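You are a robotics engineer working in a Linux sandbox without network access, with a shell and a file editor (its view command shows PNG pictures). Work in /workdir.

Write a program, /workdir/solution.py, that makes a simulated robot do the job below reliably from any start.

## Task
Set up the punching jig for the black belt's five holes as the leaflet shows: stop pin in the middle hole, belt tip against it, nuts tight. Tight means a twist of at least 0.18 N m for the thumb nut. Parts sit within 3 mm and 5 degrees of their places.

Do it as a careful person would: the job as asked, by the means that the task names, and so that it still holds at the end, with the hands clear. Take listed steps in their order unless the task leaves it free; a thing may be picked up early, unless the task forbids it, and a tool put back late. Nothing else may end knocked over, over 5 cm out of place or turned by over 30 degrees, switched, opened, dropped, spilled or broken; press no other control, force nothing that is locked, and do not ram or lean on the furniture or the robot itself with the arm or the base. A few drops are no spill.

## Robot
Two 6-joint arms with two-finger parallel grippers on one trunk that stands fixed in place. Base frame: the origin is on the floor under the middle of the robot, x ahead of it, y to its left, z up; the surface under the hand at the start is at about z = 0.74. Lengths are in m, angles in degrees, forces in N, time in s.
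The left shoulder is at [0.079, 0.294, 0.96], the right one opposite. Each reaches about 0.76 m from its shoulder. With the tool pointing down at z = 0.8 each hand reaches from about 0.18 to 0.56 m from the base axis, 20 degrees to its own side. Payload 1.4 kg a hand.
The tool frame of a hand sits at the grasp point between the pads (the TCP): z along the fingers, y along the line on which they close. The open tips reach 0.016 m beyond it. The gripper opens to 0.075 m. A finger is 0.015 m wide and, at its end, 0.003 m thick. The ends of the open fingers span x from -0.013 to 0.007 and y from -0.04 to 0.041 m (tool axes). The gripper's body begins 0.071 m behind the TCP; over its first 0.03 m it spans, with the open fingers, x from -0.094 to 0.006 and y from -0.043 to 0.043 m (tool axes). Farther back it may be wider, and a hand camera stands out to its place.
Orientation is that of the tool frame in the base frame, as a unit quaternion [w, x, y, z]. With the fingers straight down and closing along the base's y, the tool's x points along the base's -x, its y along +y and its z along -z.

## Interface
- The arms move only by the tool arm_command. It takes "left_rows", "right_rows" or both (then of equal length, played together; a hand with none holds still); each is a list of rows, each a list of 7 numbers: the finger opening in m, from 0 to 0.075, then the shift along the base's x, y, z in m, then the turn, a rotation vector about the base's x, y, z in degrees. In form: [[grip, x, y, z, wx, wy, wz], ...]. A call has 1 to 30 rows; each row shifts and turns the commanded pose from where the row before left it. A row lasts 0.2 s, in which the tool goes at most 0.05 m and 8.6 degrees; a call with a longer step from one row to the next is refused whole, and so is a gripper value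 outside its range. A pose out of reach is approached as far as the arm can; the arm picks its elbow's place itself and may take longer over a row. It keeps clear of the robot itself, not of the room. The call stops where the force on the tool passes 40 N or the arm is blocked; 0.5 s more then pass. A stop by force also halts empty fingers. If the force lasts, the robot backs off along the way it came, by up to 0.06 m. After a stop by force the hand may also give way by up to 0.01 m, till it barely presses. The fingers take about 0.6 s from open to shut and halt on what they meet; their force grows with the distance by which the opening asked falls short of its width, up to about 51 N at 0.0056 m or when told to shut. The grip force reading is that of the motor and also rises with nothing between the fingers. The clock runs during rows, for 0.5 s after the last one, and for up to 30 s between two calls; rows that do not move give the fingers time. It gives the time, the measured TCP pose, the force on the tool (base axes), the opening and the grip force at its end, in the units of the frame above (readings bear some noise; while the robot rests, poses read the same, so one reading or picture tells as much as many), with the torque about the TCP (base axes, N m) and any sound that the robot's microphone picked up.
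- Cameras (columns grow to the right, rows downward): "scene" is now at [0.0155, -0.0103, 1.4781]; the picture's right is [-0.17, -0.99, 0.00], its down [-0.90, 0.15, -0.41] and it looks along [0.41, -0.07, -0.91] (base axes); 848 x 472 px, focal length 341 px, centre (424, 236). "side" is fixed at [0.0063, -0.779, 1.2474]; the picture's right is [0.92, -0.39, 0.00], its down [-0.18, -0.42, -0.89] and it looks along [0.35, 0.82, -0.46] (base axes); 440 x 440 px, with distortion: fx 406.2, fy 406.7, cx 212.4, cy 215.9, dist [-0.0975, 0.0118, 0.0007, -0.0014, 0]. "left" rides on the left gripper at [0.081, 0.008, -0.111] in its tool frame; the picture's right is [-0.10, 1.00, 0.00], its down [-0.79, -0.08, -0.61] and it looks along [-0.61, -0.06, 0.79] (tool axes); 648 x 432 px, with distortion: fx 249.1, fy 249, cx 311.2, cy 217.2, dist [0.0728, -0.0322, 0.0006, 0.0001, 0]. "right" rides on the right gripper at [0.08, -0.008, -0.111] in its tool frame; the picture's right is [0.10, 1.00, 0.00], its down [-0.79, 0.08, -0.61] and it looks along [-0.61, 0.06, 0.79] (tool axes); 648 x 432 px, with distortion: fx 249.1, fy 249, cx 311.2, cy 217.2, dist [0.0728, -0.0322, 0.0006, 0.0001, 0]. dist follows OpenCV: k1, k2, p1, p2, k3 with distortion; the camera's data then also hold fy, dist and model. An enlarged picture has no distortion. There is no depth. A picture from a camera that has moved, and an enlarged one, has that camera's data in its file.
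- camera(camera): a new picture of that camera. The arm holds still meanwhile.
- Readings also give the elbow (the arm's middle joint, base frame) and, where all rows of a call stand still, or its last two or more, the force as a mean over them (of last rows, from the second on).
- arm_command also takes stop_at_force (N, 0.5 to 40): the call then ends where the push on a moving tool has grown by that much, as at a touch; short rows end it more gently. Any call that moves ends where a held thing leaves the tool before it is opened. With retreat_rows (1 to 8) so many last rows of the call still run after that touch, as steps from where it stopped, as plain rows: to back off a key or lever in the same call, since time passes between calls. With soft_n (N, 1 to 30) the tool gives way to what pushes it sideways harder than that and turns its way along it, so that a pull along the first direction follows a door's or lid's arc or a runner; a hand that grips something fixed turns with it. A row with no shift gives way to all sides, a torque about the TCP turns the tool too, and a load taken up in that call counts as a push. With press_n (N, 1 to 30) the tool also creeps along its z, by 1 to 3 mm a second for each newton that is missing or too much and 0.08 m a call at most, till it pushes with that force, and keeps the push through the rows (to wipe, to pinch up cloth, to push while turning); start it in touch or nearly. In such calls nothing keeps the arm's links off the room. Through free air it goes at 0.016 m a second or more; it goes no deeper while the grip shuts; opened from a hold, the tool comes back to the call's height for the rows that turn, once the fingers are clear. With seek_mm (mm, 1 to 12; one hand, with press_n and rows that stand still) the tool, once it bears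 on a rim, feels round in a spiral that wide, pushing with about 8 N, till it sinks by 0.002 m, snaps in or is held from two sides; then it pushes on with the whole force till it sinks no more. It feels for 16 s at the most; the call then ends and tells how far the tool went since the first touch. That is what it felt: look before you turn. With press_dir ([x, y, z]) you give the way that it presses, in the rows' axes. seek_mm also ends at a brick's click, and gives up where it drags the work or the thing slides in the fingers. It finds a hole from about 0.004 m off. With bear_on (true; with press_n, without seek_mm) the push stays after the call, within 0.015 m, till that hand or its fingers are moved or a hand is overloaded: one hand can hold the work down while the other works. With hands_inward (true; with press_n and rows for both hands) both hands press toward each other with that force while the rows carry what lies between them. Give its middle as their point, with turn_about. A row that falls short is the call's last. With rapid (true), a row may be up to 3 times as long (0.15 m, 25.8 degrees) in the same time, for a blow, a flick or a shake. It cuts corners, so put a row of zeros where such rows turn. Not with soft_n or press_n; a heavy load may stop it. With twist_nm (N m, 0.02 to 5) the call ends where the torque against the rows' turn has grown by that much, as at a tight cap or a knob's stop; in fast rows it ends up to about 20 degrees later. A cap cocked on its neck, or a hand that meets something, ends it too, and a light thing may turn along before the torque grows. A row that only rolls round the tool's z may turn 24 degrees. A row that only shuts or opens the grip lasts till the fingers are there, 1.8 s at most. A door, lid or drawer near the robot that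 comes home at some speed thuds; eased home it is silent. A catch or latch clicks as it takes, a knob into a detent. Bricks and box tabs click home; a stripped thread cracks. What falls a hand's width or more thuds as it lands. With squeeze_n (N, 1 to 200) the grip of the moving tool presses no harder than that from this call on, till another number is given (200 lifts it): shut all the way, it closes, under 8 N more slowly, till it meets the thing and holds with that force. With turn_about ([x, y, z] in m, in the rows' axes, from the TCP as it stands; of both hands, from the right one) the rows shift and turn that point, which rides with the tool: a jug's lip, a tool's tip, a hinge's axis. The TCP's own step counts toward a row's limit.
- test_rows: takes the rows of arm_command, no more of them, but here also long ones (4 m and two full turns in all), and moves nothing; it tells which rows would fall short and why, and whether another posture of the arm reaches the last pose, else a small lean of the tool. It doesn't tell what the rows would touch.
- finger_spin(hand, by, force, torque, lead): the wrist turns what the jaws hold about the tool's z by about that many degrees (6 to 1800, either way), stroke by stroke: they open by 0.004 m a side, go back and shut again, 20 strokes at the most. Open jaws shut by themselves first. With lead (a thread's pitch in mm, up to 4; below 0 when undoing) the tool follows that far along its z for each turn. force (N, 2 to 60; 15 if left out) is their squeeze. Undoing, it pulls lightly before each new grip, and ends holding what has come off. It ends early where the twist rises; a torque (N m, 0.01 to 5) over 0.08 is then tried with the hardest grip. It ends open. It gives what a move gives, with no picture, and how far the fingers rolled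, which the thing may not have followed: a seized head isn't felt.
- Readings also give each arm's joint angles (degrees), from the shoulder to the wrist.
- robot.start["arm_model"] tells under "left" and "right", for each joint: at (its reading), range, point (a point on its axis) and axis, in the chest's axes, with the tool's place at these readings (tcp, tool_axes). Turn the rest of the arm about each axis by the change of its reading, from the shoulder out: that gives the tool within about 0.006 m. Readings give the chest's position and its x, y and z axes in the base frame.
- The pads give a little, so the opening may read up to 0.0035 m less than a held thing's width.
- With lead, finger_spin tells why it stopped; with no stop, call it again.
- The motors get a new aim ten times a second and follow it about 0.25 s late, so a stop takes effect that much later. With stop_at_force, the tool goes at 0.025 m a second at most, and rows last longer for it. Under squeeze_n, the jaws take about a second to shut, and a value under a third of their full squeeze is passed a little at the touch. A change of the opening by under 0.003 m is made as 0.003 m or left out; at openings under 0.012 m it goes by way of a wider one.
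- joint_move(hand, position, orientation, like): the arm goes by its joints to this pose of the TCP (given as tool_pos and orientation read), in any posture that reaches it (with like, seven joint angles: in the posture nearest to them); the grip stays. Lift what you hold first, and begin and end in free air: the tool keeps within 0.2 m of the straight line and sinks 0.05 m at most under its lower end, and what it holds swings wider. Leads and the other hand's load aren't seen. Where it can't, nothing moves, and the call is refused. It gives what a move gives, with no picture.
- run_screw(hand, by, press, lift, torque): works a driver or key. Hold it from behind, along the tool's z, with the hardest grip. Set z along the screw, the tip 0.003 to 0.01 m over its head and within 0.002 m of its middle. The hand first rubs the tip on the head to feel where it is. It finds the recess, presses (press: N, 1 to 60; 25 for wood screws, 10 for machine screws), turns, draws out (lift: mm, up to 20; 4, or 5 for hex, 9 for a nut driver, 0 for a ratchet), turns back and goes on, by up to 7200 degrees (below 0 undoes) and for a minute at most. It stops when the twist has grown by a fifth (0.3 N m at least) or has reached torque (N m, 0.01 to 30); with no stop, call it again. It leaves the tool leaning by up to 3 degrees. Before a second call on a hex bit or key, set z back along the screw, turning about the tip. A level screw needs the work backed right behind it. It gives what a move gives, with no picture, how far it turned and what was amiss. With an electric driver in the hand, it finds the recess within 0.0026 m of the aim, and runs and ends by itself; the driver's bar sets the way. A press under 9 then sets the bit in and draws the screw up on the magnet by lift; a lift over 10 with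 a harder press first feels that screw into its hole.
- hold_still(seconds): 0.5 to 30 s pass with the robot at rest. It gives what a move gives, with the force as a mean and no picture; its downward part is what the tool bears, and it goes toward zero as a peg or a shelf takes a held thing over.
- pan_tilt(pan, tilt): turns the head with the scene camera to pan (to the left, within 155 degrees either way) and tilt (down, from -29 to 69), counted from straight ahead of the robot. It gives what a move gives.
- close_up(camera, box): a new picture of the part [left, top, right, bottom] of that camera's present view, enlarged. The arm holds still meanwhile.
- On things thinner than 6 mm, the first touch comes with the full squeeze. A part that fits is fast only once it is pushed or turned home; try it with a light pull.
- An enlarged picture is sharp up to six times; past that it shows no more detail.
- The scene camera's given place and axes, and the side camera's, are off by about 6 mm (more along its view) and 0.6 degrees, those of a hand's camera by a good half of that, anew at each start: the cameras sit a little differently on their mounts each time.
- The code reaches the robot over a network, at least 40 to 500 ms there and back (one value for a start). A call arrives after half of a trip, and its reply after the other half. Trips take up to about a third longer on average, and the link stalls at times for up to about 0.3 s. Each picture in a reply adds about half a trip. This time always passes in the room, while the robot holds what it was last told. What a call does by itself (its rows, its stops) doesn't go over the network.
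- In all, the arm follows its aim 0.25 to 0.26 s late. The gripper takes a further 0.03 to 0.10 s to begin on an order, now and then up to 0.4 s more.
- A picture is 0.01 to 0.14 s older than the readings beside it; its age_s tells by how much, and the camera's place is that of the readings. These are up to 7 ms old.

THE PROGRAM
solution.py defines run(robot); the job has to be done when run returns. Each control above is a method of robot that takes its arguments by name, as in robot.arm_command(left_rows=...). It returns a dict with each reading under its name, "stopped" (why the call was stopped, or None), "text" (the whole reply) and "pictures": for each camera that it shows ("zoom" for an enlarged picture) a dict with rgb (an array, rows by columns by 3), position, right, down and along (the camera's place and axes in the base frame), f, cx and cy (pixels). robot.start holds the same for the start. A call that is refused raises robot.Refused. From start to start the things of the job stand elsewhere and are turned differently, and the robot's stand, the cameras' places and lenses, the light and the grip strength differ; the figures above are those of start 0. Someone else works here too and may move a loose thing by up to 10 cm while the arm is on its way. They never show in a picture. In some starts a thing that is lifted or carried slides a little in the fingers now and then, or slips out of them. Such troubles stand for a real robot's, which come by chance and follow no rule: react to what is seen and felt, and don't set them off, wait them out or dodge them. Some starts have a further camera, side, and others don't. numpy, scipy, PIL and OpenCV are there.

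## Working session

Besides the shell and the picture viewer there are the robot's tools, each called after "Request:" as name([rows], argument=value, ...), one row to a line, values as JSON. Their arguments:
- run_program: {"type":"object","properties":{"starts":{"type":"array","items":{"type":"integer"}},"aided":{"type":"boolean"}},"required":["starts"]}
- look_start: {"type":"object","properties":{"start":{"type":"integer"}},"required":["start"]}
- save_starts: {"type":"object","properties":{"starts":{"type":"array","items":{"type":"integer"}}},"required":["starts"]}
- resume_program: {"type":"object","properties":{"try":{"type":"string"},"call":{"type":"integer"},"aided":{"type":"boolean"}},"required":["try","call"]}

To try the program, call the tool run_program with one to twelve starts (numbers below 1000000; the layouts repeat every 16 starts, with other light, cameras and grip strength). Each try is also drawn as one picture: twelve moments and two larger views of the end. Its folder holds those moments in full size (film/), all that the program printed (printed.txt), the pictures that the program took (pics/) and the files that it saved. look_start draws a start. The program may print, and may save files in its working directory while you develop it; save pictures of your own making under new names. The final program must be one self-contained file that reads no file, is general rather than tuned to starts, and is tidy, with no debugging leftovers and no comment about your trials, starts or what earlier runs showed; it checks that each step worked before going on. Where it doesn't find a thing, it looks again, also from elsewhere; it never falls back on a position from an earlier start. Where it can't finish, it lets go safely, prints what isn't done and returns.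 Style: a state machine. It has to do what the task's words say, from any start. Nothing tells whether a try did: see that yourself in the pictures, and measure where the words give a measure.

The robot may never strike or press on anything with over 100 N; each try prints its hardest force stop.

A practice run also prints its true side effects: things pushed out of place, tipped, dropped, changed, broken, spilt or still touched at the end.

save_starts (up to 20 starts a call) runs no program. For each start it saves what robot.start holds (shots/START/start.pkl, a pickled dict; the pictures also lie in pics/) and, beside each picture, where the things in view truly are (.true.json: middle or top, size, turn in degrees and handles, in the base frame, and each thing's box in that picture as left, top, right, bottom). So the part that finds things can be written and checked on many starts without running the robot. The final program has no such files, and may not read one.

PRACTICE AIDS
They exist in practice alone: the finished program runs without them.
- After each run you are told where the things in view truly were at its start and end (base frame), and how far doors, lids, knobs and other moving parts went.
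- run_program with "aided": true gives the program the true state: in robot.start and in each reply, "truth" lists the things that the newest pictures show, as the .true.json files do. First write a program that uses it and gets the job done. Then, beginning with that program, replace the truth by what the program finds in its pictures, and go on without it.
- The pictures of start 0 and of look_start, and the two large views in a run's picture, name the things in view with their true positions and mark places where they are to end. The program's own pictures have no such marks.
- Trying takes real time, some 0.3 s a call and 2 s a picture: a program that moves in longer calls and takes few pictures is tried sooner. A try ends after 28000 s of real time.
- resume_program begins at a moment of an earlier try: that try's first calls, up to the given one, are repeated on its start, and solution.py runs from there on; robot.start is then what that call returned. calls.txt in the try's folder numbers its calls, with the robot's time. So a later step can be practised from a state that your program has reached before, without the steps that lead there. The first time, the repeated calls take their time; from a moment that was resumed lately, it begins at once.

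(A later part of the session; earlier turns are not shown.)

```bash
cd /workdir && cat src/h_job.py
```

```text
# ---------------------------------------------------------------- the job

MOST_TROUBLES, MOST_TRIES = 50, 16
BELT_GAP = 6 * MM
AIMS = np.array([0, -1.2, 1.2]) * MM  # shifts along the camera's view for the attempts with one grasp
HEAD_POSES = ((0, 57), (-15, 57), (15, 57), (0, 50), (0, 64))


def vantage(arm, point, relief, unlike=(), distance=0.12):
    """A pose from which the hand's camera sees the point, turned away from the poses in `unlike`."""
    options = []
    for yaw, tilt, lean in itertools.product(range(0, 360, 20), (-30, -15, 0, 15, 30), (-25, 0, 25)):
        T = pose(point) @ turn("z", yaw) @ DOWN @ turn("y", tilt) @ turn("x", lean) @ shift(-0.02, 0, -distance)
        eye = (T @ arm.nominal_seat)[:3, 3]
        if eye[0] > 0.24 and arm.margin(T) > 10 and arm.margin(raised(T, 0.03)) > 3 \
                and relief.room(arm.skin_at(T, OPEN_HAND), Relief.ROOMY) > 0.03:
            novelty = min([gap(T, other)[1] for other in unlike] + [85])
            effort = np.abs(joints_for(arm.side, T) - joints_for(arm.side, arm.tool)).max()
            options.append((novelty - 0.3 * (abs(tilt) + abs(lean)) - 0.05 * effort, T))
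    if not options:
        raise Trouble(f"the {arm.side} arm can't look there")
    return max(options, key=lambda option: option[0])[1]


def level_like(T, like, kind):
    """The seen pose T, but tilted as `like` is and, for a round thing, turned about its axis as that is."""
    if kind.round and abs(like[2, 2]) > 0.9:
        return pose(T[:3, 3], like[:3, :3])
    axis = 2 if kind.round else 0
    yaw = np.arctan2(T[1, axis], T[0, axis]) - np.arctan2(like[1, axis], like[0, axis])
    return pose(T[:3, 3], rotation(UP * yaw) @ like[:3, :3])


def depth_of(kind, T, tool):
    """How far the fingers reach down past the top of a thing at T."""
    return apply(T, kind.skin)[:, 2].max() - apply(tool, FINGER_SKIN)[:, 2].min()


def between_pads(held, grip, pivoted=True):
    """The thing's pose in the tool's frame once the pads have centred and squared it."""
    step = step_of(pose(-PINCH) @ held @ grip @ pose(PINCH)) * (1, 0, 1, 0, pivoted, 0)
    return pose(PINCH) @ nudge(step) @ pose(-PINCH) @ inv(grip)


class Job:
    """The state machine: each state does its step and returns the next state."""

    def __init__(self, robot):
        self.link = Link(robot)
        self.arms = [Arm(self.link, side) for side in ("left", "right")]
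        self.bench = Bench(self.link)
        self.arm = self.thing = self.transfer = self.relief = None
        self.held = None  # the carried thing's pose in the tool's frame
        self.ring = None  # the tool's poses in a stroke round a nut
        self.lost_at = None  # where the hand was at the last trouble
        self.misses = 0  # failed attempts to put the carried thing in its place
        self.strokes = 0
        self.troubles = 0

    def run(self, state):
        while state:
            try:
                state = state()
            except Exception as trouble:
                print(f"{state.__name__}: {trouble}")
                self.troubles += 1
                state = self.recover if self.troubles < MOST_TROUBLES + 4 else self.let_go

    # -- getting to know the bench and the arms

    def prepare(self):
        for arm in self.arms:
            arm.move(swing(arm.side, arm.tool, arm.parking_pose()))
        pan, tilt = HEAD_POSES[self.troubles]
        self.link.call("pan_tilt", pan=pan, tilt=tilt)
        self.bench.find_jig()
        self.bench.find_furniture()
        self.bench.survey()
        return self.calibrate

    def calibrate(self):
        relief = self.bench.relief()
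        for arm in self.arms:
            self.take_arm(arm)
            used, seats, jigs = [], 0, 0
            while len(used) < 8 and (jigs < 4 or seats < 2):
                used.append(vantage(arm, self.bench.jig[:3, 3], relief, used))
                travel(arm, used[-1], OPEN_HAND, relief)
                seats += arm.learn_seat()
                jigs += self.sight_jig(arm, [arm.look(apply(self.bench.jig, JIG.skin))])
            if jigs < 4:
                raise Trouble(f"the {arm.side} hand's camera does not find the jig")
        return self.anchor

    def anchor(self):
        """The arms' readings tell better than the head's camera how far ahead of the trunk the bench is."""
        T = pose(self.bench.jig[:3, 3] + 0.08 * UP) @ DOWN
        ahead = np.mean([(arm.reading_at(T) - T)[0, 3] for arm in self.arms])
        self.bench.move_by(shift(ahead))
        for arm in self.arms:
            arm.error[STAND.start] += ahead / MM
        return self.survey

    def park(self, arm):
        if gap(arm.tool, arm.parking_pose())[0] > 0.03:
            travel(arm, arm.parking_pose(), hand_skin(arm.opening), self.bench.relief())

    def take_arm(self, arm):
        self.arm = arm
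        for other in self.arms:
            if other is not arm:
                self.park(other)

    def sight_jig(self, arm, views):
        if self.held is None:
            others = self.bench.loose_bodies()
        else:
            others = self.bench.loose_bodies(self.thing) + [(self.thing.kind.solids, arm.tool @ self.held)]
        return arm.learn_from(views, self.bench.assembly(), self.bench.jig, others + [arm.body])

    def view_of(self, T, mm):
        points = apply(T, self.thing.kind.skin)
        return self.arm.look(np.vstack([points + 2.5 * mm * MM, points - 2.5 * mm * MM]))

    def fit_thing(self, view, T, mm, degrees):
        return fit_near(view, self.thing.kind, T, mm, degrees, self.bench.bodies(self.thing) + [self.arm.body])

    def sight_thing(self, T, mm, degrees, least=SEEN):
        """Fit the thing, lying near T, in a picture of the hand's camera; None if it isn't there."""
        found = self.fit_thing(self.view_of(T, mm[0]), T, mm, degrees)
        return found.pose if found.quality > least else None

    def sight_loose(self, T):
        """The same for the first close look at a loose thing, which may be turned a little or lie end over."""
        kind, view = self.thing.kind, self.view_of(T, 6)
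        guesses = [pose(T[:3, 3], rotation(UP * yaw * DEG) @ T[:3, :3]) for yaw in (0, -7, 7)]
        if kind.round and on_its_side(T):
            guesses = [guess @ shift(y=aside * MM) @ end
                       for guess in guesses for aside in (0, -5, 5) for end in (np.eye(4), END_OVER)]
        found = max((self.fit_thing(view, guess, (6, 6, 1.5), (0.6, 0.6, 5)) for guess in guesses),
                    key=lambda found: found.quality)
        if found.quality < (SEEN if T[2, 2] > -0.5 else CONFIRMED):
            return None
        end_over = kind is NUT and not on_its_side(T) and collar_up(view, found.pose) == (T[2, 2] > 0)
        return T @ END_OVER if end_over else found.pose

    def sight_held(self, views, mm, degrees):
        arm, kind = self.arm, self.thing.kind
        A = carry_step(inv(self.held) @ pose(PINCH))
        doubt = A @ spread(np.array([mm, 0.3, mm]), np.array([0.3, degrees, 0.3])) @ A.T
        found = fit(views, kind.solids, arm.tool @ self.held, doubt, self.bench.bodies(self.thing) + [arm.body])
        if found.quality > SEEN:
            self.held = inv(arm.tool) @ found.pose

    def survey(self):
        self.take_arm(None)
        self.bench.survey()
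        return self.plan

    def scout(self):
        """Look with the hands' cameras where the thing was lost, along the trunk and round the jig."""
        thing, bench = self.thing, self.bench
        spots = [] if thing.last_pose is None else [thing.last_pose[:2, 3], self.lost_at]
        spots += [(0.19, y) for y in (-0.22, -0.42, -0.02, 0.2, 0.42)]
        spots += [bench.jig[:2, 3] + (x, y) for x in (0.08, -0.08) for y in (-0.32, -0.1, 0.12, 0.32)]
        for x, y in spots:
            arm = self.arms[int(y < 0)]
            self.take_arm(arm)
            try:
                T = vantage(arm, (x, y, TABLE), self.relief, distance=0.17)
            except Trouble:
                continue
            travel(arm, T, OPEN_HAND, self.relief)
            view = arm.look([(x + a, y + b, TABLE) for a in (-0.2, 0.2) for b in (-0.25, 0.25)])
            seen = bench.find(thing.kind, [view], arm.look, [arm.body])
            if seen is not None:
                thing.pose = at_rest(thing.kind, seen)
                return self.plan
        bench.mistakes.clear()
        raise Trouble(f"the {thing.kind.name} is not to be seen")

    # -- fetching a thing

    def plan(self):
        self.thing = next((thing for thing in self.bench.things if not thing.done), None)
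        if self.thing is None or self.given_up():
            return self.report
        self.transfer, self.relief = None, self.bench.relief(self.thing)
        if self.thing.pose is None:
            return self.scout
        if self.thing.placed:
            return self.reach_nut
        self.transfer = plan_transfer(self.arms, self.thing, self.bench.goal(self.thing), self.relief)
        if self.transfer is None:
            for arm in self.arms:
                arm.failures.clear()
            self.bench.mistakes.append((self.thing.kind, self.thing.pose))
            return self.shove
        arm = self.transfer.arm
        for T in (self.transfer.source, self.transfer.target):
            if not arm.allows(T @ self.transfer.grip):
                arm.failures += [shift(-0.01) @ T @ self.transfer.grip] * 2  # a little further ahead may still do
                return self.plan
        self.take_arm(arm)
        return self.approach

    def shove(self):
        """Look closely at a thing that no grip can get at, and push it free with shut fingers."""
        thing, crowded = self.thing, self.bench.relief()
        self.take_arm(self.arms[int(thing.pose[1, 3] < 0)])
        travel(self.arm, vantage(self.arm, thing.pose[:3, 3], crowded), OPEN_HAND, crowded)
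        seen = self.sight_loose(thing.pose)
        if seen is None:
            raise Trouble(f"the {thing.kind.name} is not where it was")
        thing.pose, crowded = seen, self.bench.relief()
        arm, start, touch, end = plan_shove(self.arms, thing, self.relief, crowded)
        thing.shoves.append(start)
        self.take_arm(arm)
        arm.set_grip(0, squeeze_n=10)
        travel(arm, raised(start, HOVER), SHUT_HAND, crowded)
        if arm.lower(start) > 3 * MM:
            raise Trouble(f"the fingers can't get down beside the {thing.kind.name}")
        arm.drive([arm.tool, touch, end], 4 * MM, stop_at_force=20)
        arm.move([blend(arm.tool, start, 0.15)])
        self.withdraw()
        thing.pose, thing.tries = shift(*(end - touch)[:2, 3]) @ thing.pose, thing.tries + 1
        thing.lose()
        return self.survey

    def approach(self):
        arm, thing, transfer = self.arm, self.thing, self.transfer
        source = transfer.source
        low = depth_of(thing.kind, source, source @ transfer.grip) + 6 * MM
        arm.grip = FULL_OPENING
        travel(arm, hovering(source @ transfer.grip, low + 0.035), OPEN_HAND, self.bench.relief())
        seen = self.sight_loose(source)
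        if seen is not None and gap(seen, source)[1] > 90:
            thing.pose, thing.tries = at_rest(thing.kind, seen), thing.tries + 1
            return self.plan
        if seen is not None:
            source = level_like(seen, source, thing.kind)
            arm.set_grip(transfer.opening)
            arm.settle(raised(source @ transfer.grip, low))
            seen = self.sight_thing(source, (1.5, 1.5, 1), (0.5, 0.5, 1.5), CONFIRMED)
        if seen is None:
            self.bench.mistakes.append((thing.kind, source))
            raise Trouble(f"the {thing.kind.name} is not where it was")
        thing.pose = level_like(seen, source, thing.kind)
        arm.settle(raised(thing.pose @ transfer.grip, low))
        return self.grasp

    @property
    def width(self):
        return (self.transfer or self.thing.kind).width

    def gripping(self):
        return self.arm.grip == 0 and -4.5 * MM < self.arm.opening - self.width < 2.5 * MM

    def shut(self):
        self.arm.set_grip(0, squeeze_n=self.thing.kind.squeeze)
        if not self.gripping():
            raise Trouble(f"the {self.thing.kind.name} is not between the fingers")

    def grasp(self):
        arm, thing, kind = self.arm, self.thing, self.thing.kind
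        T = thing.pose @ self.transfer.grip
        short = max(arm.lower(T), 0)
        if short > np.clip(0.6 * depth_of(kind, thing.pose, T), 3 * MM, 6 * MM):
            raise Trouble(f"the fingers can't get down to the {kind.name}")
        self.shut()
        self.held, self.misses = between_pads(inv(arm.tool) @ raised(thing.pose, short), self.transfer.grip), 0
        if kind is BELT and self.transfer.final and gap(thing.pose, self.bench.goal(thing))[0] < 2 * BELT_GAP:
            return self.slide
        lifted = raised(arm.tool, HOVER)
        arm.move([lifted, off_trunk(apply(thing.pose, kind.skin)) @ lifted], 0.012)
        self.sight_held([arm.look(apply(arm.tool @ self.held, kind.skin))], 1.5, 1.5)
        return self.carry

    # -- putting it in place

    def tool_for(self, height):
        """The tool's pose that holds the thing that high over its target."""
        target, held = raised(self.transfer.target, height), self.held
        if self.thing.kind is BELT and self.transfer.final:  # it goes down short of the pin, and the bed levels it
            target, held = target @ shift(BELT_GAP), between_pads(held, self.transfer.grip, pivoted=False)
        T = target @ inv(held)
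        return pose(AIMS[self.misses % len(AIMS)] * unit(np.cross(UP, T[:3, 1]))) @ T

    def carry(self):
        arm, kind = self.arm, self.thing.kind
        skin = np.vstack([hand_skin(self.width), apply(self.held, kind.skin)])
        travel(arm, self.tool_for(kind.entry + 0.015), skin, self.relief)
        return self.align if self.transfer.final else self.insert

    def align(self):
        arm, kind = self.arm, self.thing.kind
        for k in range(4):
            near = apply(self.transfer.target, [(a * 0.07, b * 0.05, 0) for a in SIGNS for b in SIGNS])
            views = [arm.look(near), arm.look(apply(arm.tool @ self.held, kind.skin) - (0, 0, 0.004), 4)]
            self.sight_jig(arm, views)
            self.sight_held(views, *((0.7, 0.7) if k else (3, 4)))
            hover = self.tool_for(kind.entry + 4 * MM)
            if norm((hover - arm.tool)[:3, 3] * (1, 1, 0.3)) < MM and gap(hover, arm.tool)[1] < 0.8:
                break
            arm.settle(hover, length=0.008)
        return self.insert

    def insert(self):
        arm, kind, final = self.arm, self.thing.kind, self.transfer.final
        rest = THREAD_LENGTH * MM if kind is NUT and final else 0
        seat = self.tool_for(rest)
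        height = arm.lower(seat, (kind.entry - rest) * (final or kind.round), -4 * MM)
        if height > 2.5 * MM and kind is not BELT:
            arm.seek()
            height = arm.lower(seat, np.inf, -4 * MM)
        if height > 2.5 * MM and not self.given_up():
            raise Trouble(f"the {kind.name} does not go down into its place")
        return {BELT: self.slide, NUT: self.start_thread}.get(kind, self.release) if final else self.release

    def slide(self):
        """Let the belt come to lie flat, take it again and push its tip up to the stop pin."""
        arm, way = self.arm, -self.bench.jig[:3, 0]
        arm.set_grip(BELT.width + LETTING_GO)
        self.shut()
        if not arm.feel(way, BELT_GAP + 10 * MM, 4 * MM):
            raise Trouble("the belt's tip does not meet the stop pin")
        if arm.read("ft_force") @ way < -1.5:  # let go under load, it would spring back
            arm.step(pose(-MM * way) @ arm.tool)
        return self.release

    def round_stud(self, degrees):
        """The tool's pose, turned clockwise round the nut's stud."""
        axis = pose(self.bench.goal(self.thing)[:3, 3])
        return axis @ turn("z", -degrees) @ inv(axis) @ self.arm.tool

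    def start_thread(self):
        """Give the nut its first turn under a light press, and try it with a light pull."""
        self.arm.move([raised(self.round_stud(FIRST_TURN * k / 5), -MM) for k in range(1, 6)])
        if not (self.gripping() and self.arm.feel(UP, 4 * MM, 7 * MM)):
            raise Trouble("the thumb nut does not catch the thread")
        return self.release

    def withdraw(self):
        self.arm.set_grip(min(self.width, self.arm.opening + 3 * MM) + LETTING_GO)
        self.held = None
        self.arm.move([self.arm.within_reach(over(self.arm.tool, HOVER)) for over in (raised, hovering)], 0.012)
        self.arm.set_grip(FULL_OPENING)

    def release(self):
        thing = self.thing
        thing.pose = self.arm.tool @ self.held
        self.withdraw()
        if self.transfer.final:
            return self.check
        thing.pose, thing.tries = at_rest(thing.kind, self.transfer.target, SETTLES + 1), thing.tries + 1
        return self.survey

    def sits_right(self, goal):
        arm, thing, kind = self.arm, self.thing, self.thing.kind
        self.sight_jig(arm, [arm.look(apply(self.bench.jig, JIG.skin))])
        seen = self.sight_thing(goal, (1.5, 1.5, 1.5), (1, 1, 1))
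        if seen is None:
            return False
        ray = unit(apply(seen, kind.pinches[0]) - arm.camera[:3, 3])  # the camera is least sure of the distance
        seen = pose(ray * np.clip((goal - seen)[2, 3] / ray[2], -3 * MM, 3 * MM)) @ seen
        thing.pose = level_like(seen, goal, kind)
        return gap(thing.pose, goal)[0] < 2.5 * MM and gap(thing.pose, goal)[1] < 3

    def check(self):
        """Look at the thing in its place, if need be also from another side."""
        arm, thing = self.arm, self.thing
        goal = raised(self.bench.goal(thing), THREAD_LENGTH * MM * (thing.kind is NUT))
        if not self.sits_right(goal):
            relief = self.bench.relief()
            travel(arm, vantage(arm, apply(goal, thing.kind.pinches[0]), relief, [arm.tool], 0.08), OPEN_HAND, relief)
            if not self.sits_right(goal):
                raise Trouble(f"the {thing.kind.name} does not sit right")
        thing.placed = True
        return self.plan if thing.kind is NUT else self.survey

    # -- screwing a nut down

    def nut_height(self):
        return max(self.thing.pose[2, 3] - self.bench.goal(self.thing)[2, 3], 0)

    def sight_nut(self):
        goal = self.bench.goal(self.thing)
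        seen = self.sight_thing(self.thing.pose, (1, 1, 1.5), (1, 1, 1))
        if seen is not None:
            self.thing.pose = raised(goal, seen[2, 3] - goal[2, 3])

    def reach_nut(self):
        arm, self.ring = plan_strokes(self.arms, self.bench.goal(self.thing), self.relief)
        self.take_arm(arm)
        self.strokes = 0
        arm.grip = NUT_OPENING
        travel(arm, raised(self.ring[0], 0.04), hand_skin(NUT_OPENING), self.bench.relief())
        self.sight_jig(arm, [arm.look(apply(self.bench.jig, JIG.skin))])
        arm.settle(raised(self.ring[0], 0.028))
        if arm.lower(raised(self.ring[0], self.nut_height())) > 3 * MM:
            raise Trouble("the fingers can't get down to the thumb nut")
        return self.stroke

    def ring_place(self):
        return int(np.argmin([gap(T, self.arm.tool)[1] for T in self.ring]))

    def stroke(self):
        """One clockwise stroke; it ends early where the nut comes to bear."""
        arm, nut = self.arm, self.thing
        self.strokes += 1
        self.shut()
        height, lead = self.nut_height(), THREAD_PITCH * MM * RING_STEP / 360
        path = [raised(T, max(height - k * lead, 0)) for k, T in enumerate(self.ring)]
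        stopped = arm.drive(path, twist_nm=0.2)
        nut.pose = raised(nut.pose, path[self.ring_place()][2, 3] - path[0][2, 3])
        return self.tighten if stopped else self.regrip

    def regrip(self):
        arm = self.arm
        if self.strokes * len(self.ring) * RING_STEP > 360 * 2 * THREAD_LENGTH / THREAD_PITCH:
            raise Trouble("the thumb nut does not come tight")
        arm.set_grip(NUT_OPENING)
        arm.move([raised(T, self.nut_height()) for T in self.ring[self.ring_place()::-1]])
        if self.strokes % 4 == 0:
            self.sight_nut()
        arm.settle(raised(self.ring[0], self.nut_height()), MM)
        return self.stroke

    def tighten(self):
        """Turn on by small steps, reading the twist."""
        arm, nut = self.arm, self.thing
        twists = [0.0]
        while len(twists) < 20 and self.ring_place() < len(self.ring) - 1 and min(twists[-2:]) < TIGHT:
            arm.step(self.round_stud(2))
            lever = (arm.tool - self.bench.goal(nut))[:3, 3]
            twists.append((arm.read("torque") + np.cross(lever, arm.read("ft_force")))[2] - IDLE_TWIST)
        nut.twist = max(map(min, twists, twists[1:]), default=0.0)
        if not nut.done or (nut.twist < TIGHT and len(twists) < 20):
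            return self.regrip
        arm.step(self.round_stud(-2))
        self.withdraw()
        self.sight_jig(arm, [arm.look(apply(self.bench.jig, JIG.skin))])
        self.sight_nut()
        if self.nut_height() > 2.5 * MM:
            nut.twist = 0.0
            raise Trouble("the thumb nut binds before it is down")
        return self.survey

    # -- troubles and the end

    def given_up(self):
        return self.troubles >= MOST_TROUBLES or (self.thing is not None and self.thing.tries >= MOST_TRIES)

    def recover(self):
        """Try again with the thing in the hand, put it back, or let go and look anew."""
        arm, thing = self.arm, self.thing
        if thing is None:
            return self.prepare if self.troubles < len(HEAD_POSES) else self.report
        thing.tries += 1
        if self.held is not None and self.gripping():
            self.misses += 1
            if self.transfer.final and (self.misses >= len(AIMS) or self.given_up()):
                self.misses = 0
                arm.failures.append(self.transfer.target @ self.transfer.grip)
                self.transfer = self.transfer._replace(target=thing.pose, final=False)
            return self.carry
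        if arm is not None:
            self.lost_at = arm.tool[:2, 3]
            self.withdraw()
        if self.transfer is not None:
            self.transfer.arm.failures.append(self.transfer.source @ self.transfer.grip)
            self.transfer = None
        if not thing.placed:
            thing.lose()
        return self.survey

    def let_go(self):
        """The last resort: set a carried thing down on whatever lies under it."""
        if self.held is not None:
            self.held = None
            self.arm.lower(raised(self.arm.tool, TABLE - self.arm.tool[2, 3]))
            self.withdraw()
        return self.report

    def report(self):
        for thing in self.bench.things:
            if not thing.done:
                print(f"not done: {'tightening' if thing.placed else 'placing'} the {thing.kind.name}")


def run(robot):
    job = Job(robot)
    job.run(job.prepare)
```

```bash
cd /workdir && cat src/f_bench.py
```

```text
# ---------------------------------------------------------------- the bench

class Thing:
    """A part of the job. seat: its place in the jig's frame. pose: where it was last seen, if anywhere."""

    def __init__(self, kind, x, y, z):
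        self.kind, self.seat = kind, shift(x * MM, y * MM, z * MM)
        self.pose = self.last_pose = None
        self.placed = False
        self.shoves = []  # the tool's poses from which it has been pushed
        self.twist = 0.0
        self.tries = 0

    @property
    def done(self):
        return self.placed and (self.kind is not NUT or self.twist >= TIGHT_ENOUGH)

    @property
    def body(self):
        return self.kind.solids, self.pose

    def lose(self):
        if self.pose is not None:
            self.placed, self.pose, self.last_pose = False, None, self.pose


def things_in_order():
    guide_top = BLOCK_TOP + 28
    belt_top = BED_TOP + 3.4
    return [Thing(PAD, 0, 0, PLATE_TOP + 5),
            Thing(PIN, STOP_X, 0, BED_TOP + 5),
            Thing(BELT, STOP_X + 8 + 126, 0, BED_TOP + 30),
            Thing(GUIDE, 0, 0, guide_top - 14),
            *(Thing(NUT, x, y, guide_top + 7) for x, y in STUDS),
            *(Thing(PUNCH, HOLE_PITCH * k, 0, belt_top + 36) for k in range(-2, 3)),
            Thing(BAR, 0, 0, belt_top + 72 + 2)]


class Relief:
    """The height of all that stands on the table, on a grid of 1 mm."""

    CORNER, SHAPE = np.array([-0.1, -0.9]), (1000, 1800)
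    TIGHT, ROOMY = 1, 6

    def __init__(self, clutter, bodies):
        self.height = cv2.resize(clutter, self.SHAPE[::-1], interpolation=cv2.INTER_NEAREST)
        for solids, T in bodies:
            for solid in solids:
                if not solid.flat:
                    self.add(solid.moved(T))
        self.widened = {side: cv2.dilate(self.height, cv2.getStructuringElement(cv2.MORPH_ELLIPSE, (2 * side + 1,) * 2))
                        for side in (self.TIGHT, self.ROOMY)}

    def cells(self, points):
        return np.clip(((points[:, :2] - self.CORNER) / MM + 0.5).astype(int), 0, np.array(self.SHAPE) - 1).T

    def add(self, solid):
        i, j = self.cells(solid.corners)
        area = np.s_[i.min():i.max() + 1, j.min():j.max() + 1]
        x, y = np.mgrid[area] * MM + self.CORNER[:, None, None]
        top, bottom = np.full(x.shape, 9.0), np.zeros(x.shape)
        for a, b, c, d in solid.planes:
            z = -(a * x + b * y + d) / (c if abs(c) > 1e-6 else 1e-6)
            top, bottom = (top, np.maximum(bottom, z)) if c < -1e-6 else (np.minimum(top, z), bottom)
        self.height[area] = np.maximum(self.height[area], np.where(top >= bottom, top, 0))

    def room(self, points, side):
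        """How far the points could sink before one came within `side` mm of something."""
        return (points[:, 2] - self.widened[side][tuple(self.cells(points))]).min()


def clutter_in(view, known):
    """Heights, on a grid of 4 mm, of whatever the view shows beside the table and the known bodies."""
    tone = cv2.GaussianBlur(view.tone, (0, 0), 0.7) - table_tone(view)
    other = ((np.abs(tone[..., 1]) > 0.1) | (np.abs(tone[..., 2]) > 0.16)).astype(np.uint8)
    for solids, T in known:
        other &= 1 - cv2.dilate(silhouette(view, solids, T, np.zeros(2), view.size), np.ones((7, 7), np.uint8))
    other = cv2.morphologyEx(other, cv2.MORPH_OPEN, np.ones((3, 3), np.uint8))
    other = cv2.morphologyEx(other, cv2.MORPH_CLOSE, np.ones((7, 7), np.uint8))
    x, y = (np.indices(np.array(Relief.SHAPE) // 4) + 0.5) * 4 * MM + Relief.CORNER[:, None, None]
    height = np.zeros(x.shape, np.float32)
    alive = np.flatnonzero((x > 0.21) & ((np.abs(y) < 0.55) | (x > 0.36)))
    for z in np.arange(0.005, 0.3, 0.01):
        uv = view.project(np.c_[x.flat[alive], y.flat[alive], np.full(len(alive), TABLE + z)])
        u, v = np.clip(uv, 0, view.size - 1).round().astype(int).T
        alive = alive[other[v, u] > 0]
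        height.flat[alive] = z
    height = np.where(height > 0.08, height, 0.02 * (height > 0))
    for board in boards_in((height > 0.08) & (x < 0.8)):
        height = np.where(board, np.minimum(0.02 + 4 * MM * EASEL_SLOPE * np.cumsum(board, axis=0), 0.3), height)
    return (TABLE + height).astype(np.float32)


def boards_in(tall):
    """Masks of the tall patches that are so wide as to be leaflets, which lean back on their easels."""
    count, labels, patches, _ = cv2.connectedComponentsWithStats(cv2.dilate(tall.astype(np.uint8), np.ones((1, 13))))
    for k in range(1, count):
        if patches[k, cv2.CC_STAT_WIDTH] * 4 * MM > 0.35:
            hull = cv2.convexHull(cv2.findNonZero((tall & (labels == k)).astype(np.uint8)))
            yield cv2.fillConvexPoly(np.zeros(tall.shape, np.uint8), hull, 1)


def at_rest(kind, T, within=4):
    """The pose made level if it is nearly one in which the thing rests; a round thing gets a level y."""
    for rest in kind.rests:
        across = np.cross(T[:3, 2], UP)
        if kind.round and norm(across) > 0.2:
            T = pose(T[:3, 3], np.c_[np.cross(-unit(across), T[:3, 2]), -unit(across), T[:3, 2]])
        level = pose(T[:3, 3]) @ turn("z", heading(T @ inv(rest))) @ pose(rot=rest[:3, :3])
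        if gap(level, T)[1] < within:
            over = T[2, 3] - TABLE - rest[2, 3]
            return raised(level, -over) if over < 2.5 * MM else level
    return T


class Bench:
    """Where everything is, as the scene camera shows it."""

    def __init__(self, link):
        self.link = link
        self.things = things_in_order()
        self.jig = None
        self.furniture = {}
        self.whole, self.tiles, self.clutter = None, [], None
        self.earlier = []  # the tiles from when nothing was missing
        self.belt_limit = None  # how far short of the stop the belt may seem, once it has been seen there
        self.mistakes = []  # (kind, pose) of what turned out to be something else

    def goal(self, thing):
        """Where the thing belongs; the punches and the bar go by where the guide has come to sit."""
        guide = next(other for other in self.things if other.kind is GUIDE)
        if thing.kind in (PUNCH, BAR) and guide.placed:
            return guide.pose @ inv(guide.seat) @ thing.seat
        return self.jig @ thing.seat

    def assembly(self, but=None):
        """The jig with what has been put on it, in the jig's frame."""
        return JIG.solids + [solid.moved(inv(self.jig) @ thing.pose) for thing in self.things
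                             if thing.placed and thing is not but for solid in thing.kind.solids]

    def loose_bodies(self, but=None):
        return [(kind.solids, T) for kind, T in self.furniture.items()] + [(TRUNK, np.eye(4))] + [
            thing.body for thing in self.things if thing.pose is not None and not thing.placed and thing is not but]

    def bodies(self, but=None):
        return self.loose_bodies(but) + ([] if self.jig is None else [(self.assembly(but), self.jig)])

    def relief(self, but=None):
        return Relief(self.clutter, self.bodies(but))

    def look(self, points, most=5.0):
        return View(self.link.close_up("scene", self.whole, points, most), self.whole.camera)

    def take_pictures(self):
        picture = self.link.call("camera", camera="scene")["pictures"]["scene"]
        self.whole = View(picture, self.whole and self.whole.camera)
        self.tiles = [self.look([(x, y + side, TABLE) for x in (0.13, 0.72) for side in (-0.2, 0.2)])
                      for y in (0.27, -0.3)]

    def trust(self, kind, T):
        """Less than 1 for an unlikely pose, or one like a pose that has led nowhere."""
        refuted = sum(other is kind and gap(T, wrong)[0] < 0.015 and T[:3, 2] @ wrong[:3, 2] > 0.7
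                      for other, wrong in self.mistakes)
        return 0.8 ** (refuted + (T[2, 2] < (0.5 if kind in (BELT, GUIDE, NUT) else -0.5)))

    def best_fit(self, kind, guesses, look, mm=(3, 3, 1.5), degrees=(0.5, 0.5, 4), hand=()):
        """The pose of the guess that fits best in an enlarged picture, or None."""
        known = self.bodies() + list(hand)
        best, best_worth, view = None, FOUND, None
        guesses = sorted(guesses, key=lambda guess: -guess[0] * self.trust(kind, guess[1]))[:12]
        guesses = [(self.trust(kind, T) * (1 + score) / 2, T) for score, T in guesses]
        for promise, T in sorted(guesses, key=lambda guess: -guess[0]):
            if promise < (best_worth if best is None else (1 + best_worth) / 2):
                break
            corners = apply(T, kind.skin)
            if view is None or not view.inside(view.project(corners), 12).all():
                view = look(np.vstack([corners + 0.012, corners - 0.012]))
            found = fit_near(view, kind, T, mm, degrees, known)
            if promise * found.quality > best_worth:
                best, best_worth = found.pose, promise * found.quality
        return best

    def find(self, kind, views, look, hand=(), **doubts):
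        """The pose of a thing of that kind that isn't known yet, by its colour, or None."""
        guesses = [guess for view in views for guess in search_colour(view, kind, self.bodies() + list(hand))]
        return self.best_fit(kind, guesses, look, hand=hand, **doubts)

    def find_anew(self, kind):
        """The pose of a thing of that kind where the pictures have changed, or None."""
        guesses = [guess for tile, earlier in zip(self.tiles, self.earlier)
                   for guess in search(tile, change(tile, earlier), kind, kind.solids, self.bodies())]
        return self.best_fit(kind, guesses, self.look, (3, 3, 3), (4, 4, 5))

    def find_jig(self):
        """The jig lies flat on the table, which also tells how the camera is off."""
        self.whole, self.jig, self.furniture, self.earlier = None, None, {}, []
        self.take_pictures()
        seen = self.find(JIG, self.tiles, self.look, mm=(3, 3, 8))
        if seen is None:
            raise Trouble("the jig is not to be seen")
        self.jig = shift(*seen[:2, 3], TABLE) @ turn("z", heading(seen))
        for view in [self.whole] + self.tiles:
            view.camera = self.jig @ inv(seen) @ view.camera

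    def find_furniture(self):
        for kind in (RACK, HOLDER):
            seen = self.find(kind, self.tiles, self.look)
            if seen is not None:
                self.furniture[kind] = at_rest(kind, seen)
        if RACK not in self.furniture:
            raise Trouble("the rack is not to be seen")
        holes = [self.furniture[RACK] @ shift(RACK_PITCH * k * MM, 0, 42 * MM) for k in range(-2, 3)]
        holes.sort(key=lambda T: gap(T, self.jig)[0])
        for thing, T in zip((thing for thing in self.things if thing.kind is PUNCH), holes):
            thing.pose = T

    def move_by(self, T):
        """Shift all that is known of the bench."""
        self.jig, self.whole.camera = T @ self.jig, T @ self.whole.camera
        self.furniture = {kind: T @ place for kind, place in self.furniture.items()}
        for thing in self.things:
            thing.pose = None if thing.pose is None else T @ thing.pose

    def still_there(self, thing):
        """Whether the pictures show the thing where it was, or can't show that place."""
        tile = min(self.tiles, key=lambda tile: norm(tile.project(thing.pose[:3, 3]) - tile.centre))
        found = fit_near(tile, thing.kind, thing.pose, (2, 2, 1), (0.3, 0.3, 1), self.bodies(thing))
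        return found.quality > SEEN or found.count < 25

    def watch_belt(self):
        """Nothing holds the belt at the stop: it may spring back when it is let go, or be knocked back."""
        belt = next(thing for thing in self.things if thing.kind is BELT)
        if belt.placed:
            seen = fit(self.tiles, BELT.solids, belt.pose, spread(np.array([3, 0.7, 0.3]), 0.2), self.bodies(belt))
            short = (inv(self.goal(belt)) @ seen.pose)[0, 3]
            if short < (self.belt_limit or min(1 + 0.3 * belt.tries, 2.5) * MM) and seen.quality > CONFIRMED:
                self.belt_limit = self.belt_limit or max(short, 0) + 1.2 * MM
            else:
                print("survey: the belt's tip is not against the stop pin")
                self.belt_limit, belt.pose, belt.tries = None, seen.pose, belt.tries + 1
                belt.lose()

    def survey(self):
        """Bring the places of the loose things up to date."""
        self.take_pictures()
        self.watch_belt()
        loose = [thing for thing in self.things if not thing.placed]
        for thing in loose:
            if thing.pose is not None and thing.kind is not PUNCH and not self.still_there(thing):
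                thing.pose = None
        for thing in loose:
            if thing.pose is None:
                seen = None
                if thing.last_pose is not None:
                    seen = self.best_fit(thing.kind, [(0.7, thing.last_pose), (0.7, self.goal(thing))], self.look)
                    seen = self.find_anew(thing.kind) if seen is None else seen
                seen = self.find(thing.kind, self.tiles, self.look) if seen is None else seen
                thing.pose = None if seen is None else at_rest(thing.kind, seen)
        if all(thing.last_pose is None for thing in loose):
            self.earlier = self.tiles
        self.clutter = clutter_in(self.whole, self.bodies())
```

```bash
cd /workdir && cat src/e_arm.py; cat exp/debug.py; cat exp/full.py
```

```text
# ---------------------------------------------------------------- the robot

class Trouble(Exception):
    """A step did not go as planned."""


class Link:
    """Passes calls on to the robot and keeps its newest readings."""

    def __init__(self, robot):
        self.robot, self.readings = robot, robot.start

    def call(self, control, **arguments):
        try:
            reply = getattr(self.robot, control)(**arguments)
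        except self.robot.Refused as refusal:
            raise Trouble(f"{control} was refused: {refusal}")
        if "left_tool_pos" in reply:
            self.readings = reply
        return reply

    def close_up(self, camera, whole, points, most=6.0):
        """An enlarged picture that holds the points; whole is the camera's full view."""
        uv = np.clip(whole.project(points), 0, whole.size)
        low, high = uv.min(0) - 6, uv.max(0) + 6
        size = whole.size * np.clip(((high - low) / whole.size).max(), 1 / most, 0.98)
        corner = np.clip((low + high - size) / 2, 0, whole.size - size)
        area = [int(v) for v in (*corner, *(corner + size))]
        return self.call("close_up", camera=camera, box=area)["pictures"]["zoom"]


# What makes the true hand and its camera differ from the readings: the joints' zeros, their sag for
# each metre of lever, the camera's seat, the arm's stand, and play that changes as the arm moves.
ZEROS, SAG, SEAT, STAND, PLAY = (slice(6 * k, 6 * k + 6) for k in range(5))
STEP_UNITS = np.repeat([MM, DEG], 3)
ERROR_MEAN = np.r_[np.zeros(6), 0, 0.8, 1.5, 4, 10, 0, np.zeros(18)]
ERROR_SPREAD = np.r_[1, 1, 1, 2.5, 2.5, 3, 0, 1, 2, 3, 4, 0, 3, 3, 5.5, 0.2, 0.2, 0.2,
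                     10, 10, 2.5, 0.05, 0.05, 0.5, 0.7, 0.7, 0.6, 0.13, 0.13, 0.15]
BENCH_MIDDLE = shift(0.45, 0, TABLE)
ROW_LENGTH, ROW_TURN, ROWS_PER_CALL = 0.03, 7.0, 30


def camera_seat(side):
    s = 1 if side == "left" else -1
    axes = np.array([[-0.1 * s, 1, 0], [-0.79, -0.078 * s, -0.612], [-0.61, -0.061 * s, 0.79]]).T
    return pose((0.0805, 0.008 * s, -0.111), Rotation.from_matrix(axes).as_matrix()) @ turn("y", -0.13)


def row_between(A, B):
    return np.r_[B[:3, 3] - A[:3, 3], rotation_vector(B[:3, :3] @ A[:3, :3].T) / DEG]


class Arm:
    """One arm, moved in true poses; a Kalman filter learns its errors from what its camera sees."""

    def __init__(self, link, side):
        self.link, self.side = link, side
        self.error, self.cov = ERROR_MEAN.copy(), np.diag(ERROR_SPREAD ** 2)
        self.whole = View(link.robot.start["pictures"][side])
        self.nominal_seat = camera_seat(side)
        self.grip = FULL_OPENING
        self.failures = []  # tool poses at which a step went wrong

    def read(self, name):
        return np.asarray(self.link.readings[f"{self.side}_{name}"], float)

    @property
    def reading(self):
        return pose(self.read("tool_pos"), Rotation.from_quat(np.roll(self.read("orientation"), -1)).as_matrix())

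    @property
    def opening(self):
        return float(self.read("grip_width"))

    @property
    def tool(self):
        return self.tool_by(self.error)

    @property
    def body(self):
        return hand_solids(self.opening), self.tool

    @property
    def camera(self):
        return self.tool @ self.seat_by(self.error)

    def seat_by(self, error):
        return self.nominal_seat @ nudge(error[SEAT] * STEP_UNITS)

    def stand_by(self, error):
        return BENCH_MIDDLE @ nudge(error[STAND] * STEP_UNITS) @ inv(BENCH_MIDDLE)

    def pose_at(self, q, error):
        q = q + error[ZEROS] + error[SAG] * levers(self.side, q)
        return self.stand_by(error) @ arm_frames(self.side, q)[-1] @ nudge(error[PLAY] * STEP_UNITS)

    def tool_by(self, error):
        return self.pose_at(joints_for(self.side, self.reading), error)

    def joints_at(self, T):
        """The joint readings at which the tool truly has that pose."""
        error = self.error
        q = joints_for(self.side, inv(self.stand_by(error)) @ T @ inv(nudge(error[PLAY] * STEP_UNITS)))
        return q - error[ZEROS] - error[SAG] * levers(self.side, q - error[ZEROS])

    def reading_at(self, T):
        q = np.clip(self.joints_at(T), JOINT_LOW, JOINT_HIGH)
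        return arm_frames(self.side, q)[-1] @ inv(self.pose_at(q, self.error)) @ T

    def margin(self, T):
        return joint_margin(joints_for(self.side, inv(self.stand_by(self.error)) @ T) - self.error[ZEROS])

    def skin_at(self, T, skin):
        """The points of the hand's skin and of the wrist with the tool at that pose."""
        return np.vstack([apply(T, skin), apply(arm_frames(self.side, joints_for(self.side, T))[3], WRIST_SKIN)])

    def within_reach(self, T, margin=2):
        """The pose, or the one near it that the joints allow."""
        if self.margin(T) > margin:
            return T
        q = np.clip(self.joints_at(T), JOINT_LOW + margin + (0, 0, 8, 0, 0, 0), JOINT_HIGH - margin)
        return self.pose_at(q, self.error)

    def allows(self, T):
        """Whether the robot, which keeps at a distance from itself, would let the tool come down to that pose."""
        T = shift(-3 * MM) @ T
        path = sweep(self.side, self.tool, self.within_reach(shift(0.05, 0, 0.18) @ T), 5) + [raised(T, 0.03), T]
        readings = [self.reading] + [self.reading_at(T) for T in path]
        rows = [[0.04, *row_between(A, B).tolist()] for A, B in zip(readings, readings[1:])]
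        verdict = self.link.call("test_rows", **{f"{self.side}_rows": rows})["text"]
        short = re.search(r"fall short: row ([\d, ]+)", verdict)
        return not short or max(map(int, re.findall(r"\d+", short[1]))) < len(rows) - 1

    # -- seeing

    def look(self, points, most=6.0):
        self.whole.camera = self.camera
        return View(self.link.close_up(self.side, self.whole, points, most), self.whole.camera)

    def learn(self, views, solids, placed, others=()):
        """Fit something whose pose is known; placed(error) is that pose in the camera's frame."""
        known = placed(self.error)
        H = np.stack([step_of(inv(known) @ placed(self.error + 0.01 * e)) for e in np.eye(len(self.error))], 1) / 0.01
        expected = H @ self.cov @ H.T + spread(0.12, 0.03)
        T = self.camera @ known
        found = fit(views, solids, T, expected, others)
        if found.quality > SEEN:
            gain = self.cov @ H.T @ inv(expected)
            self.error = self.error + gain @ step_of(inv(T) @ found.pose)
            self.cov = self.cov - gain @ (expected - found.cov) @ gain.T
            for view in views:
                view.camera = self.camera
        return found.quality > SEEN

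    def learn_from(self, views, solids, T, others=()):
        return self.learn(views, solids, lambda error: inv(self.tool_by(error) @ self.seat_by(error)) @ T, others)

    def learn_seat(self):
        """The fingers in the picture tell how the camera sits; the first look at them is a coarse one."""
        most = 1.5 if self.cov[SEAT, SEAT].trace() > 10 else 6
        view = self.look(apply(self.tool, [(0, s * 0.05, z) for s in SIGNS for z in (0.03, -0.025)]), most)
        fingers = finger_solids(self.opening, "finger", FINGER_BLADE)
        return self.learn([view], fingers, lambda error: inv(self.seat_by(error)))

    def loosen(self, share):
        """Forget that share of what is known of the play."""
        keep = np.ones(len(self.error))
        keep[PLAY] = np.sqrt(1 - share)
        self.error = self.error * keep
        self.cov = self.cov * np.outer(keep, keep) + np.diag((1 - keep ** 2) * ERROR_SPREAD ** 2)

    # -- moving

    def send(self, rows, **options):
        """Run rows of (shift, turn); the reason is returned if the robot stops them."""
        before = self.reading
        rows = [[float(v) for v in (self.grip, *row)] for row in rows]
        stopped = None
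        while rows and not stopped:
            stopped = self.link.call("arm_command", **{f"{self.side}_rows": rows[:ROWS_PER_CALL]}, **options)["stopped"]
            rows = rows[ROWS_PER_CALL:]
        distance, angle = gap(before, self.reading)
        self.loosen(1 - np.exp(-0.04 - distance / 0.08 - angle / 25))
        return stopped

    def drive(self, path, length=ROW_LENGTH, **options):
        """Shift the arm's aim as from the path's first pose through the others."""
        rows, readings = [], [self.reading_at(T) for T in path]
        for A, B in zip(readings, readings[1:]):
            distance, angle = gap(A, B)
            count = int(max(distance / length, angle / ROW_TURN)) + 1
            rows += [row_between(A, B) / count] * count
        return self.send(rows + [np.zeros(6)], **options)

    def move(self, path, length=ROW_LENGTH):
        """Go through free air along the poses."""
        stopped = self.drive([self.tool] + path, length)
        if stopped:
            raise Trouble(f"the {self.side} arm was stopped: {stopped}")

    def glide(self, T, length=ROW_LENGTH):
        A = self.tool
        distance, angle = gap(A, T)
        count = int(max(distance / length, angle / ROW_TURN) * 1.05) + 1
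        self.move([blend(A, T, (k + 1) / count) for k in range(count)], length)

    def settle(self, T, within=0.7 * MM, length=ROW_LENGTH):
        """Go straight to the pose and correct by the readings till the tool rests there."""
        for _ in range(4):
            distance, angle = norm((T - self.tool)[:3, 3] * (1, 1, 0.5)), gap(self.tool, T)[1]
            if distance < within and angle < within / MM * 0.7:
                break
            self.glide(T if distance > 2 * MM or angle > 2 else blend(self.tool, T, 0.7), length)

    def step(self, T):
        """Shift the aim as far as the pose is from the tool; how far the tool fell short of that is returned."""
        self.move([T])
        return (T - self.tool)[:3, 3]

    def lower(self, T, rim=0.0, floor=0.0):
        """Go down toward the pose in short steps till the tool bears on something or is at `floor` over it.

        The tool is steered till it is at `rim` over the pose. Its height over the pose is returned.
        """
        forces, lags = [self.read("ft_force")[2]], [0.0]
        while (height := self.tool[2, 3] - T[2, 3]) > floor + 0.6 * MM:
            clear = min(abs(height - rim + MM) - 2 * MM, height - 2 * MM if floor < 0 else height - floor)
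            aim = blend(self.tool, raised(T, height), 0.4 * (height > rim))
            lags.append(lags[-1] - self.step(raised(aim, -np.clip(clear, 1.5 * MM, 5 * MM)))[2])
            forces.append(self.read("ft_force")[2])
            lag, push = lags[-1] - max(min(lags[-8:]), 0), forces[-1] - np.median(forces[:-1])
            if lag > 6.5 * MM or (lag > 2.2 * MM and push > 4):
                height = self.tool[2, 3] - T[2, 3]
                self.step(raised(self.tool, lag - MM))
                break
        return height

    def feel(self, way, most, firm):
        """Whether, within `most` along the way, the tool is held so that it lags `firm` behind its aim."""
        start, lag = self.tool, 0.0
        while lag < firm and (self.tool - start)[:3, 3] @ way < most:
            lag += self.step(pose(1.5 * MM * way) @ self.tool) @ way
        self.step(pose((1.5 * MM - lag) * way) @ self.tool)
        return lag >= firm

    def seek(self):
        """Feel round for the hole, pressing lightly."""
        self.send([np.zeros(6)] * 2, press_n=6, seek_mm=3, press_dir=[0, 0, -1])

    def set_grip(self, opening, **options):
        self.grip = float(np.clip(opening, 0, FULL_OPENING))
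        return self.send([np.zeros(6)] * 2, **options)

    def parking_pose(self):
        s = 1 if self.side == "left" else -1
        return shift(0.14, 0.55 * s, 0.98) @ turn("z", 60 * s) @ DOWN


def swing(side, A, B):
    """The sweep from A to B in steps of one row."""
    for count in itertools.count(1):
        path = sweep(side, A, B, count)
        steps = np.array([gap(a, b) for a, b in zip([A] + path, path)])
        if np.all(steps < (0.95 * ROW_LENGTH, 0.95 * ROW_TURN)):
            return path
DBG=open('debug.txt','w',buffering=1)
def dbg(*a): print(len(LOG)+BASE[0],*a,file=DBG)
U6=np.r_[[MM]*3,[DEG]*3]
_fit=fit; NF=[0]; os.makedirs('fits',exist_ok=True)
def _name(solids):
    for k in (JIG,RACK,HOLDER,PAD,PIN,BELT,GUIDE,NUT,PUNCH,BAR):
        if solids[0] is k.solids[0]: return k.name.split()[-1]
    return solids[0].material
def fit(views,solids,T0,cov,others=()):
    f=_fit(views,solids,T0,cov,others); NF[0]+=1; n=_name(solids)
    d=np.r_[f.pose[:3,3]-T0[:3,3],rotation_vector(f.pose[:3,:3]@T0[:3,:3].T)]/U6
    scene=views[0].size[0]>700
    if not scene or f.quality<0.7 or len(views)>1 or views[0].f[0]>1000: dbg('  fit',NF[0],'S' if scene else 'H',n,'q%.2f'%f.quality,f.count,d)
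    if not scene or views[0].f[0]>1000:
        ims=[]
        for v in views:
            im=v.rgb.copy(); e=visible_edges(v,solids,f.pose,others)
            if len(e.points):
                uv,nn=edge_normals(e,f.pose); off,m=edge_offsets(e,f.pose,3)
                for p,o,k in zip(uv,off,m):
                    q=(p+0.5).astype(int); im[max(q[1]-1,0):q[1]+1,max(q[0]-1,0):q[0]+1]=(0,255,0) if k>0.2 and abs(o)<1.5 else (255,255,0) if k>0.2 else (255,0,0)
            ims.append(im)
        Image.fromarray(np.hstack(ims)).save('fits/%03d_%s.jpg'%(NF[0],n),quality=88)
        FITS.append(dict(n=NF[0],call=len(LOG),name=n,cams=[(v.call,v.camera.copy()) for v in views],T0=T0,cov=cov,fit=tuple(f),others=[(_name(s),len(s),T) for s,T in others]))
    return f
FITS=[]
_vi=View.__init__
def _init(self,*a,**k): _vi(self,*a,**k); self.call=len(LOG)
View.__init__=_init
SNAP=("plan","insert","recover","finish","release","survey")
KINDS={k.name:k for k in (JIG,RACK,HOLDER,PAD,PIN,BELT,GUIDE,NUT,PUNCH,BAR)}
class _P(pickle.Pickler):
    def persistent_id(s,o):
        if isinstance(o,Kind): return ('k',o.name)
        if isinstance(o,Link): return ('link',)
        if isinstance(o,Relief): return ('none',)
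        if isinstance(o,View): return ('v',cv2.imencode('.png',o.rgb)[1].tobytes() if o.size[0]>700 else None,tuple(o.size),tuple(o.f),tuple(o.centre),tuple(o.dist),o.camera.tolist())
        if isinstance(o,Transfer): return ('t',o.arm.side,*[np.asarray(v).tolist() for v in o[1:]])
        if isinstance(o,type) and o.__name__ in ('Job','Arm','Bench','Thing'): return ('c',o.__name__)
BASE=[0]
def snapshot(job,name):
    os.makedirs('snap',exist_ok=True)
    with open('snap/%04d_%s.pkl'%(len(LOG)+BASE[0],name),'wb') as f: _P(f).dump(job.__dict__)
def restore(robot,path):
    link=Link(robot); BASE[0]=int(os.path.basename(path)[:4])
    class U(pickle.Unpickler):
        def persistent_load(s,p):
            if p[0]=='k': return KINDS[p[1]]
            if p[0]=='link': return link
            if p[0]=='c': return globals()[p[1]]
            if p[0]=='t': return p
            if p[0]=='v':
                rgb=cv2.imdecode(np.frombuffer(p[1],np.uint8),1) if p[1] else np.zeros((*p[2][::-1],3),np.uint8)
                return View(dict(rgb=rgb,f=p[3][0],fy=p[3][1],cx=p[4][0]+.5,cy=p[4][1]+.5,dist=p[5]),np.array(p[6]))
    job=Job.__new__(Job); job.__dict__=U(open(path,'rb')).load()
    job.__dict__.setdefault('misses',0); job.bench.__dict__.setdefault('belt_limit',None)
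    for t in job.bench.things: t.__dict__.setdefault('shoves',[])
    if job.transfer:
        t=job.transfer
        if len(t)==7: t=(*t[:3],job.thing.kind.width,*t[3:])
        job.transfer=Transfer(job.arms[t[1]=='right'],*[np.array(v) if isinstance(v,list) else v for v in t[2:]])
        job.relief=job.bench.relief(job.thing)
    if 'left_tool_pos' not in link.readings: link.call('hold_still',seconds=0.5)
    return job
def _wrap(name):
    f=getattr(Job,name)
    def g(self,*a,**k):
        dbg('==',name,self.thing and self.thing.kind.name,'t=%.0f'%self.link.readings['clock'])
        if name in SNAP: snapshot(self,name)
        try: r=f(self,*a,**k)
        except Trouble as e: dbg('   TROUBLE',e); raise
        except Exception as e: import traceback; dbg('   TROUBLE CRASH',traceback.format_exc()); raise
        if name=='plan' and self.transfer and self.thing and not self.thing.placed:
            p=self.transfer; dbg('   plan',p.arm.side,'tilt %.0f'%np.degrees(np.arctan2(-p.grip[2,0],-p.grip[2,2])),'pinch',apply(p.grip,PINCH)*1000,'open',p.opening,'final',p.final,joints_for(p.arm.side,p.source@p.grip).round(),joints_for(p.arm.side,p.target@p.grip).round())
        if name in('stroke','grasp'): dbg('   grip',self.arm.opening,self.arm.read('gripper_force'),self.link.readings['stopped'],'Tz',self.arm.read('torque')[2])
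        if name=='reach_nut': dbg('   ring',self.arm.side,len(self.ring),joints_for(self.arm.side,self.ring[0]).round(),joints_for(self.arm.side,self.ring[-1]).round(),'tilt %.0f'%np.degrees(np.arccos(-self.ring[0][2,2])))
        if name=='tighten': dbg('   twist',self.thing.twist,'height',self.thing.pose[2,3]-self.bench.goal(self.thing)[2,3])
        if name=='check': dbg('   sits',step_of(inv(self.bench.goal(self.thing))@self.thing.pose)/U6)
        if name=='calibrate':
            for a in self.arms: dbg('   cal',a.side,a.error)
        return r
    g.__name__=name; setattr(Job,name,g)
for _n in 'prepare calibrate survey plan approach grasp carry align insert release check screw slide recover finish seek_hidden tighten regrip reach_nut stroke inspect give_up scout start_thread anchor shove'.split():
    if hasattr(Job,_n): _wrap(_n)
_settle=Arm.settle
def settle(self,T,*a,**k):
    n=len(LOG); _settle(self,T,*a,**k); dbg('  settle',len(LOG)-n,'calls, left',np.r_[T[:3,3]-self.tool[:3,3],rotation_vector(T[:3,:3]@self.tool[:3,:3].T)]/U6)
Arm.settle=settle
_step=Arm.step
def step(self,T):
    A=self.tool; r=_step(self,T); dbg('    step',(T-A)[:3,3]*1e3,'short',r*1e3,'F',self.read('ft_force'),'T',self.read('torque')); return r
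Arm.step=step
_lower=Arm.lower
def lower(self,T,*a,**k):
    r=_lower(self,T,*a,**k); dbg('  lower -> %.1f'%(r*1e3),'off',(self.tool-T)[:3,3]*1e3); return r
Arm.lower=lower
_bf=Bench.best_fit
def best_fit(self,kind,guesses,*a,**k):
    r=_bf(self,kind,guesses,*a,**k); dbg('  guesses',kind.name,['%.2f@%.3f,%.3f'%(s,T[0,3],T[1,3]) for s,T in sorted(guesses,key=lambda g:-g[0])[:5]],'->',None if r is None else r[:3,3]); return r
Bench.best_fit=best_fit
def finish_debug():
    save(); pickle.dump(FITS,open('fits.pkl','wb'))
def run(robot):
    try: j=Job(L(robot)); j.run(j.prepare)
    finally: finish_debug()
```

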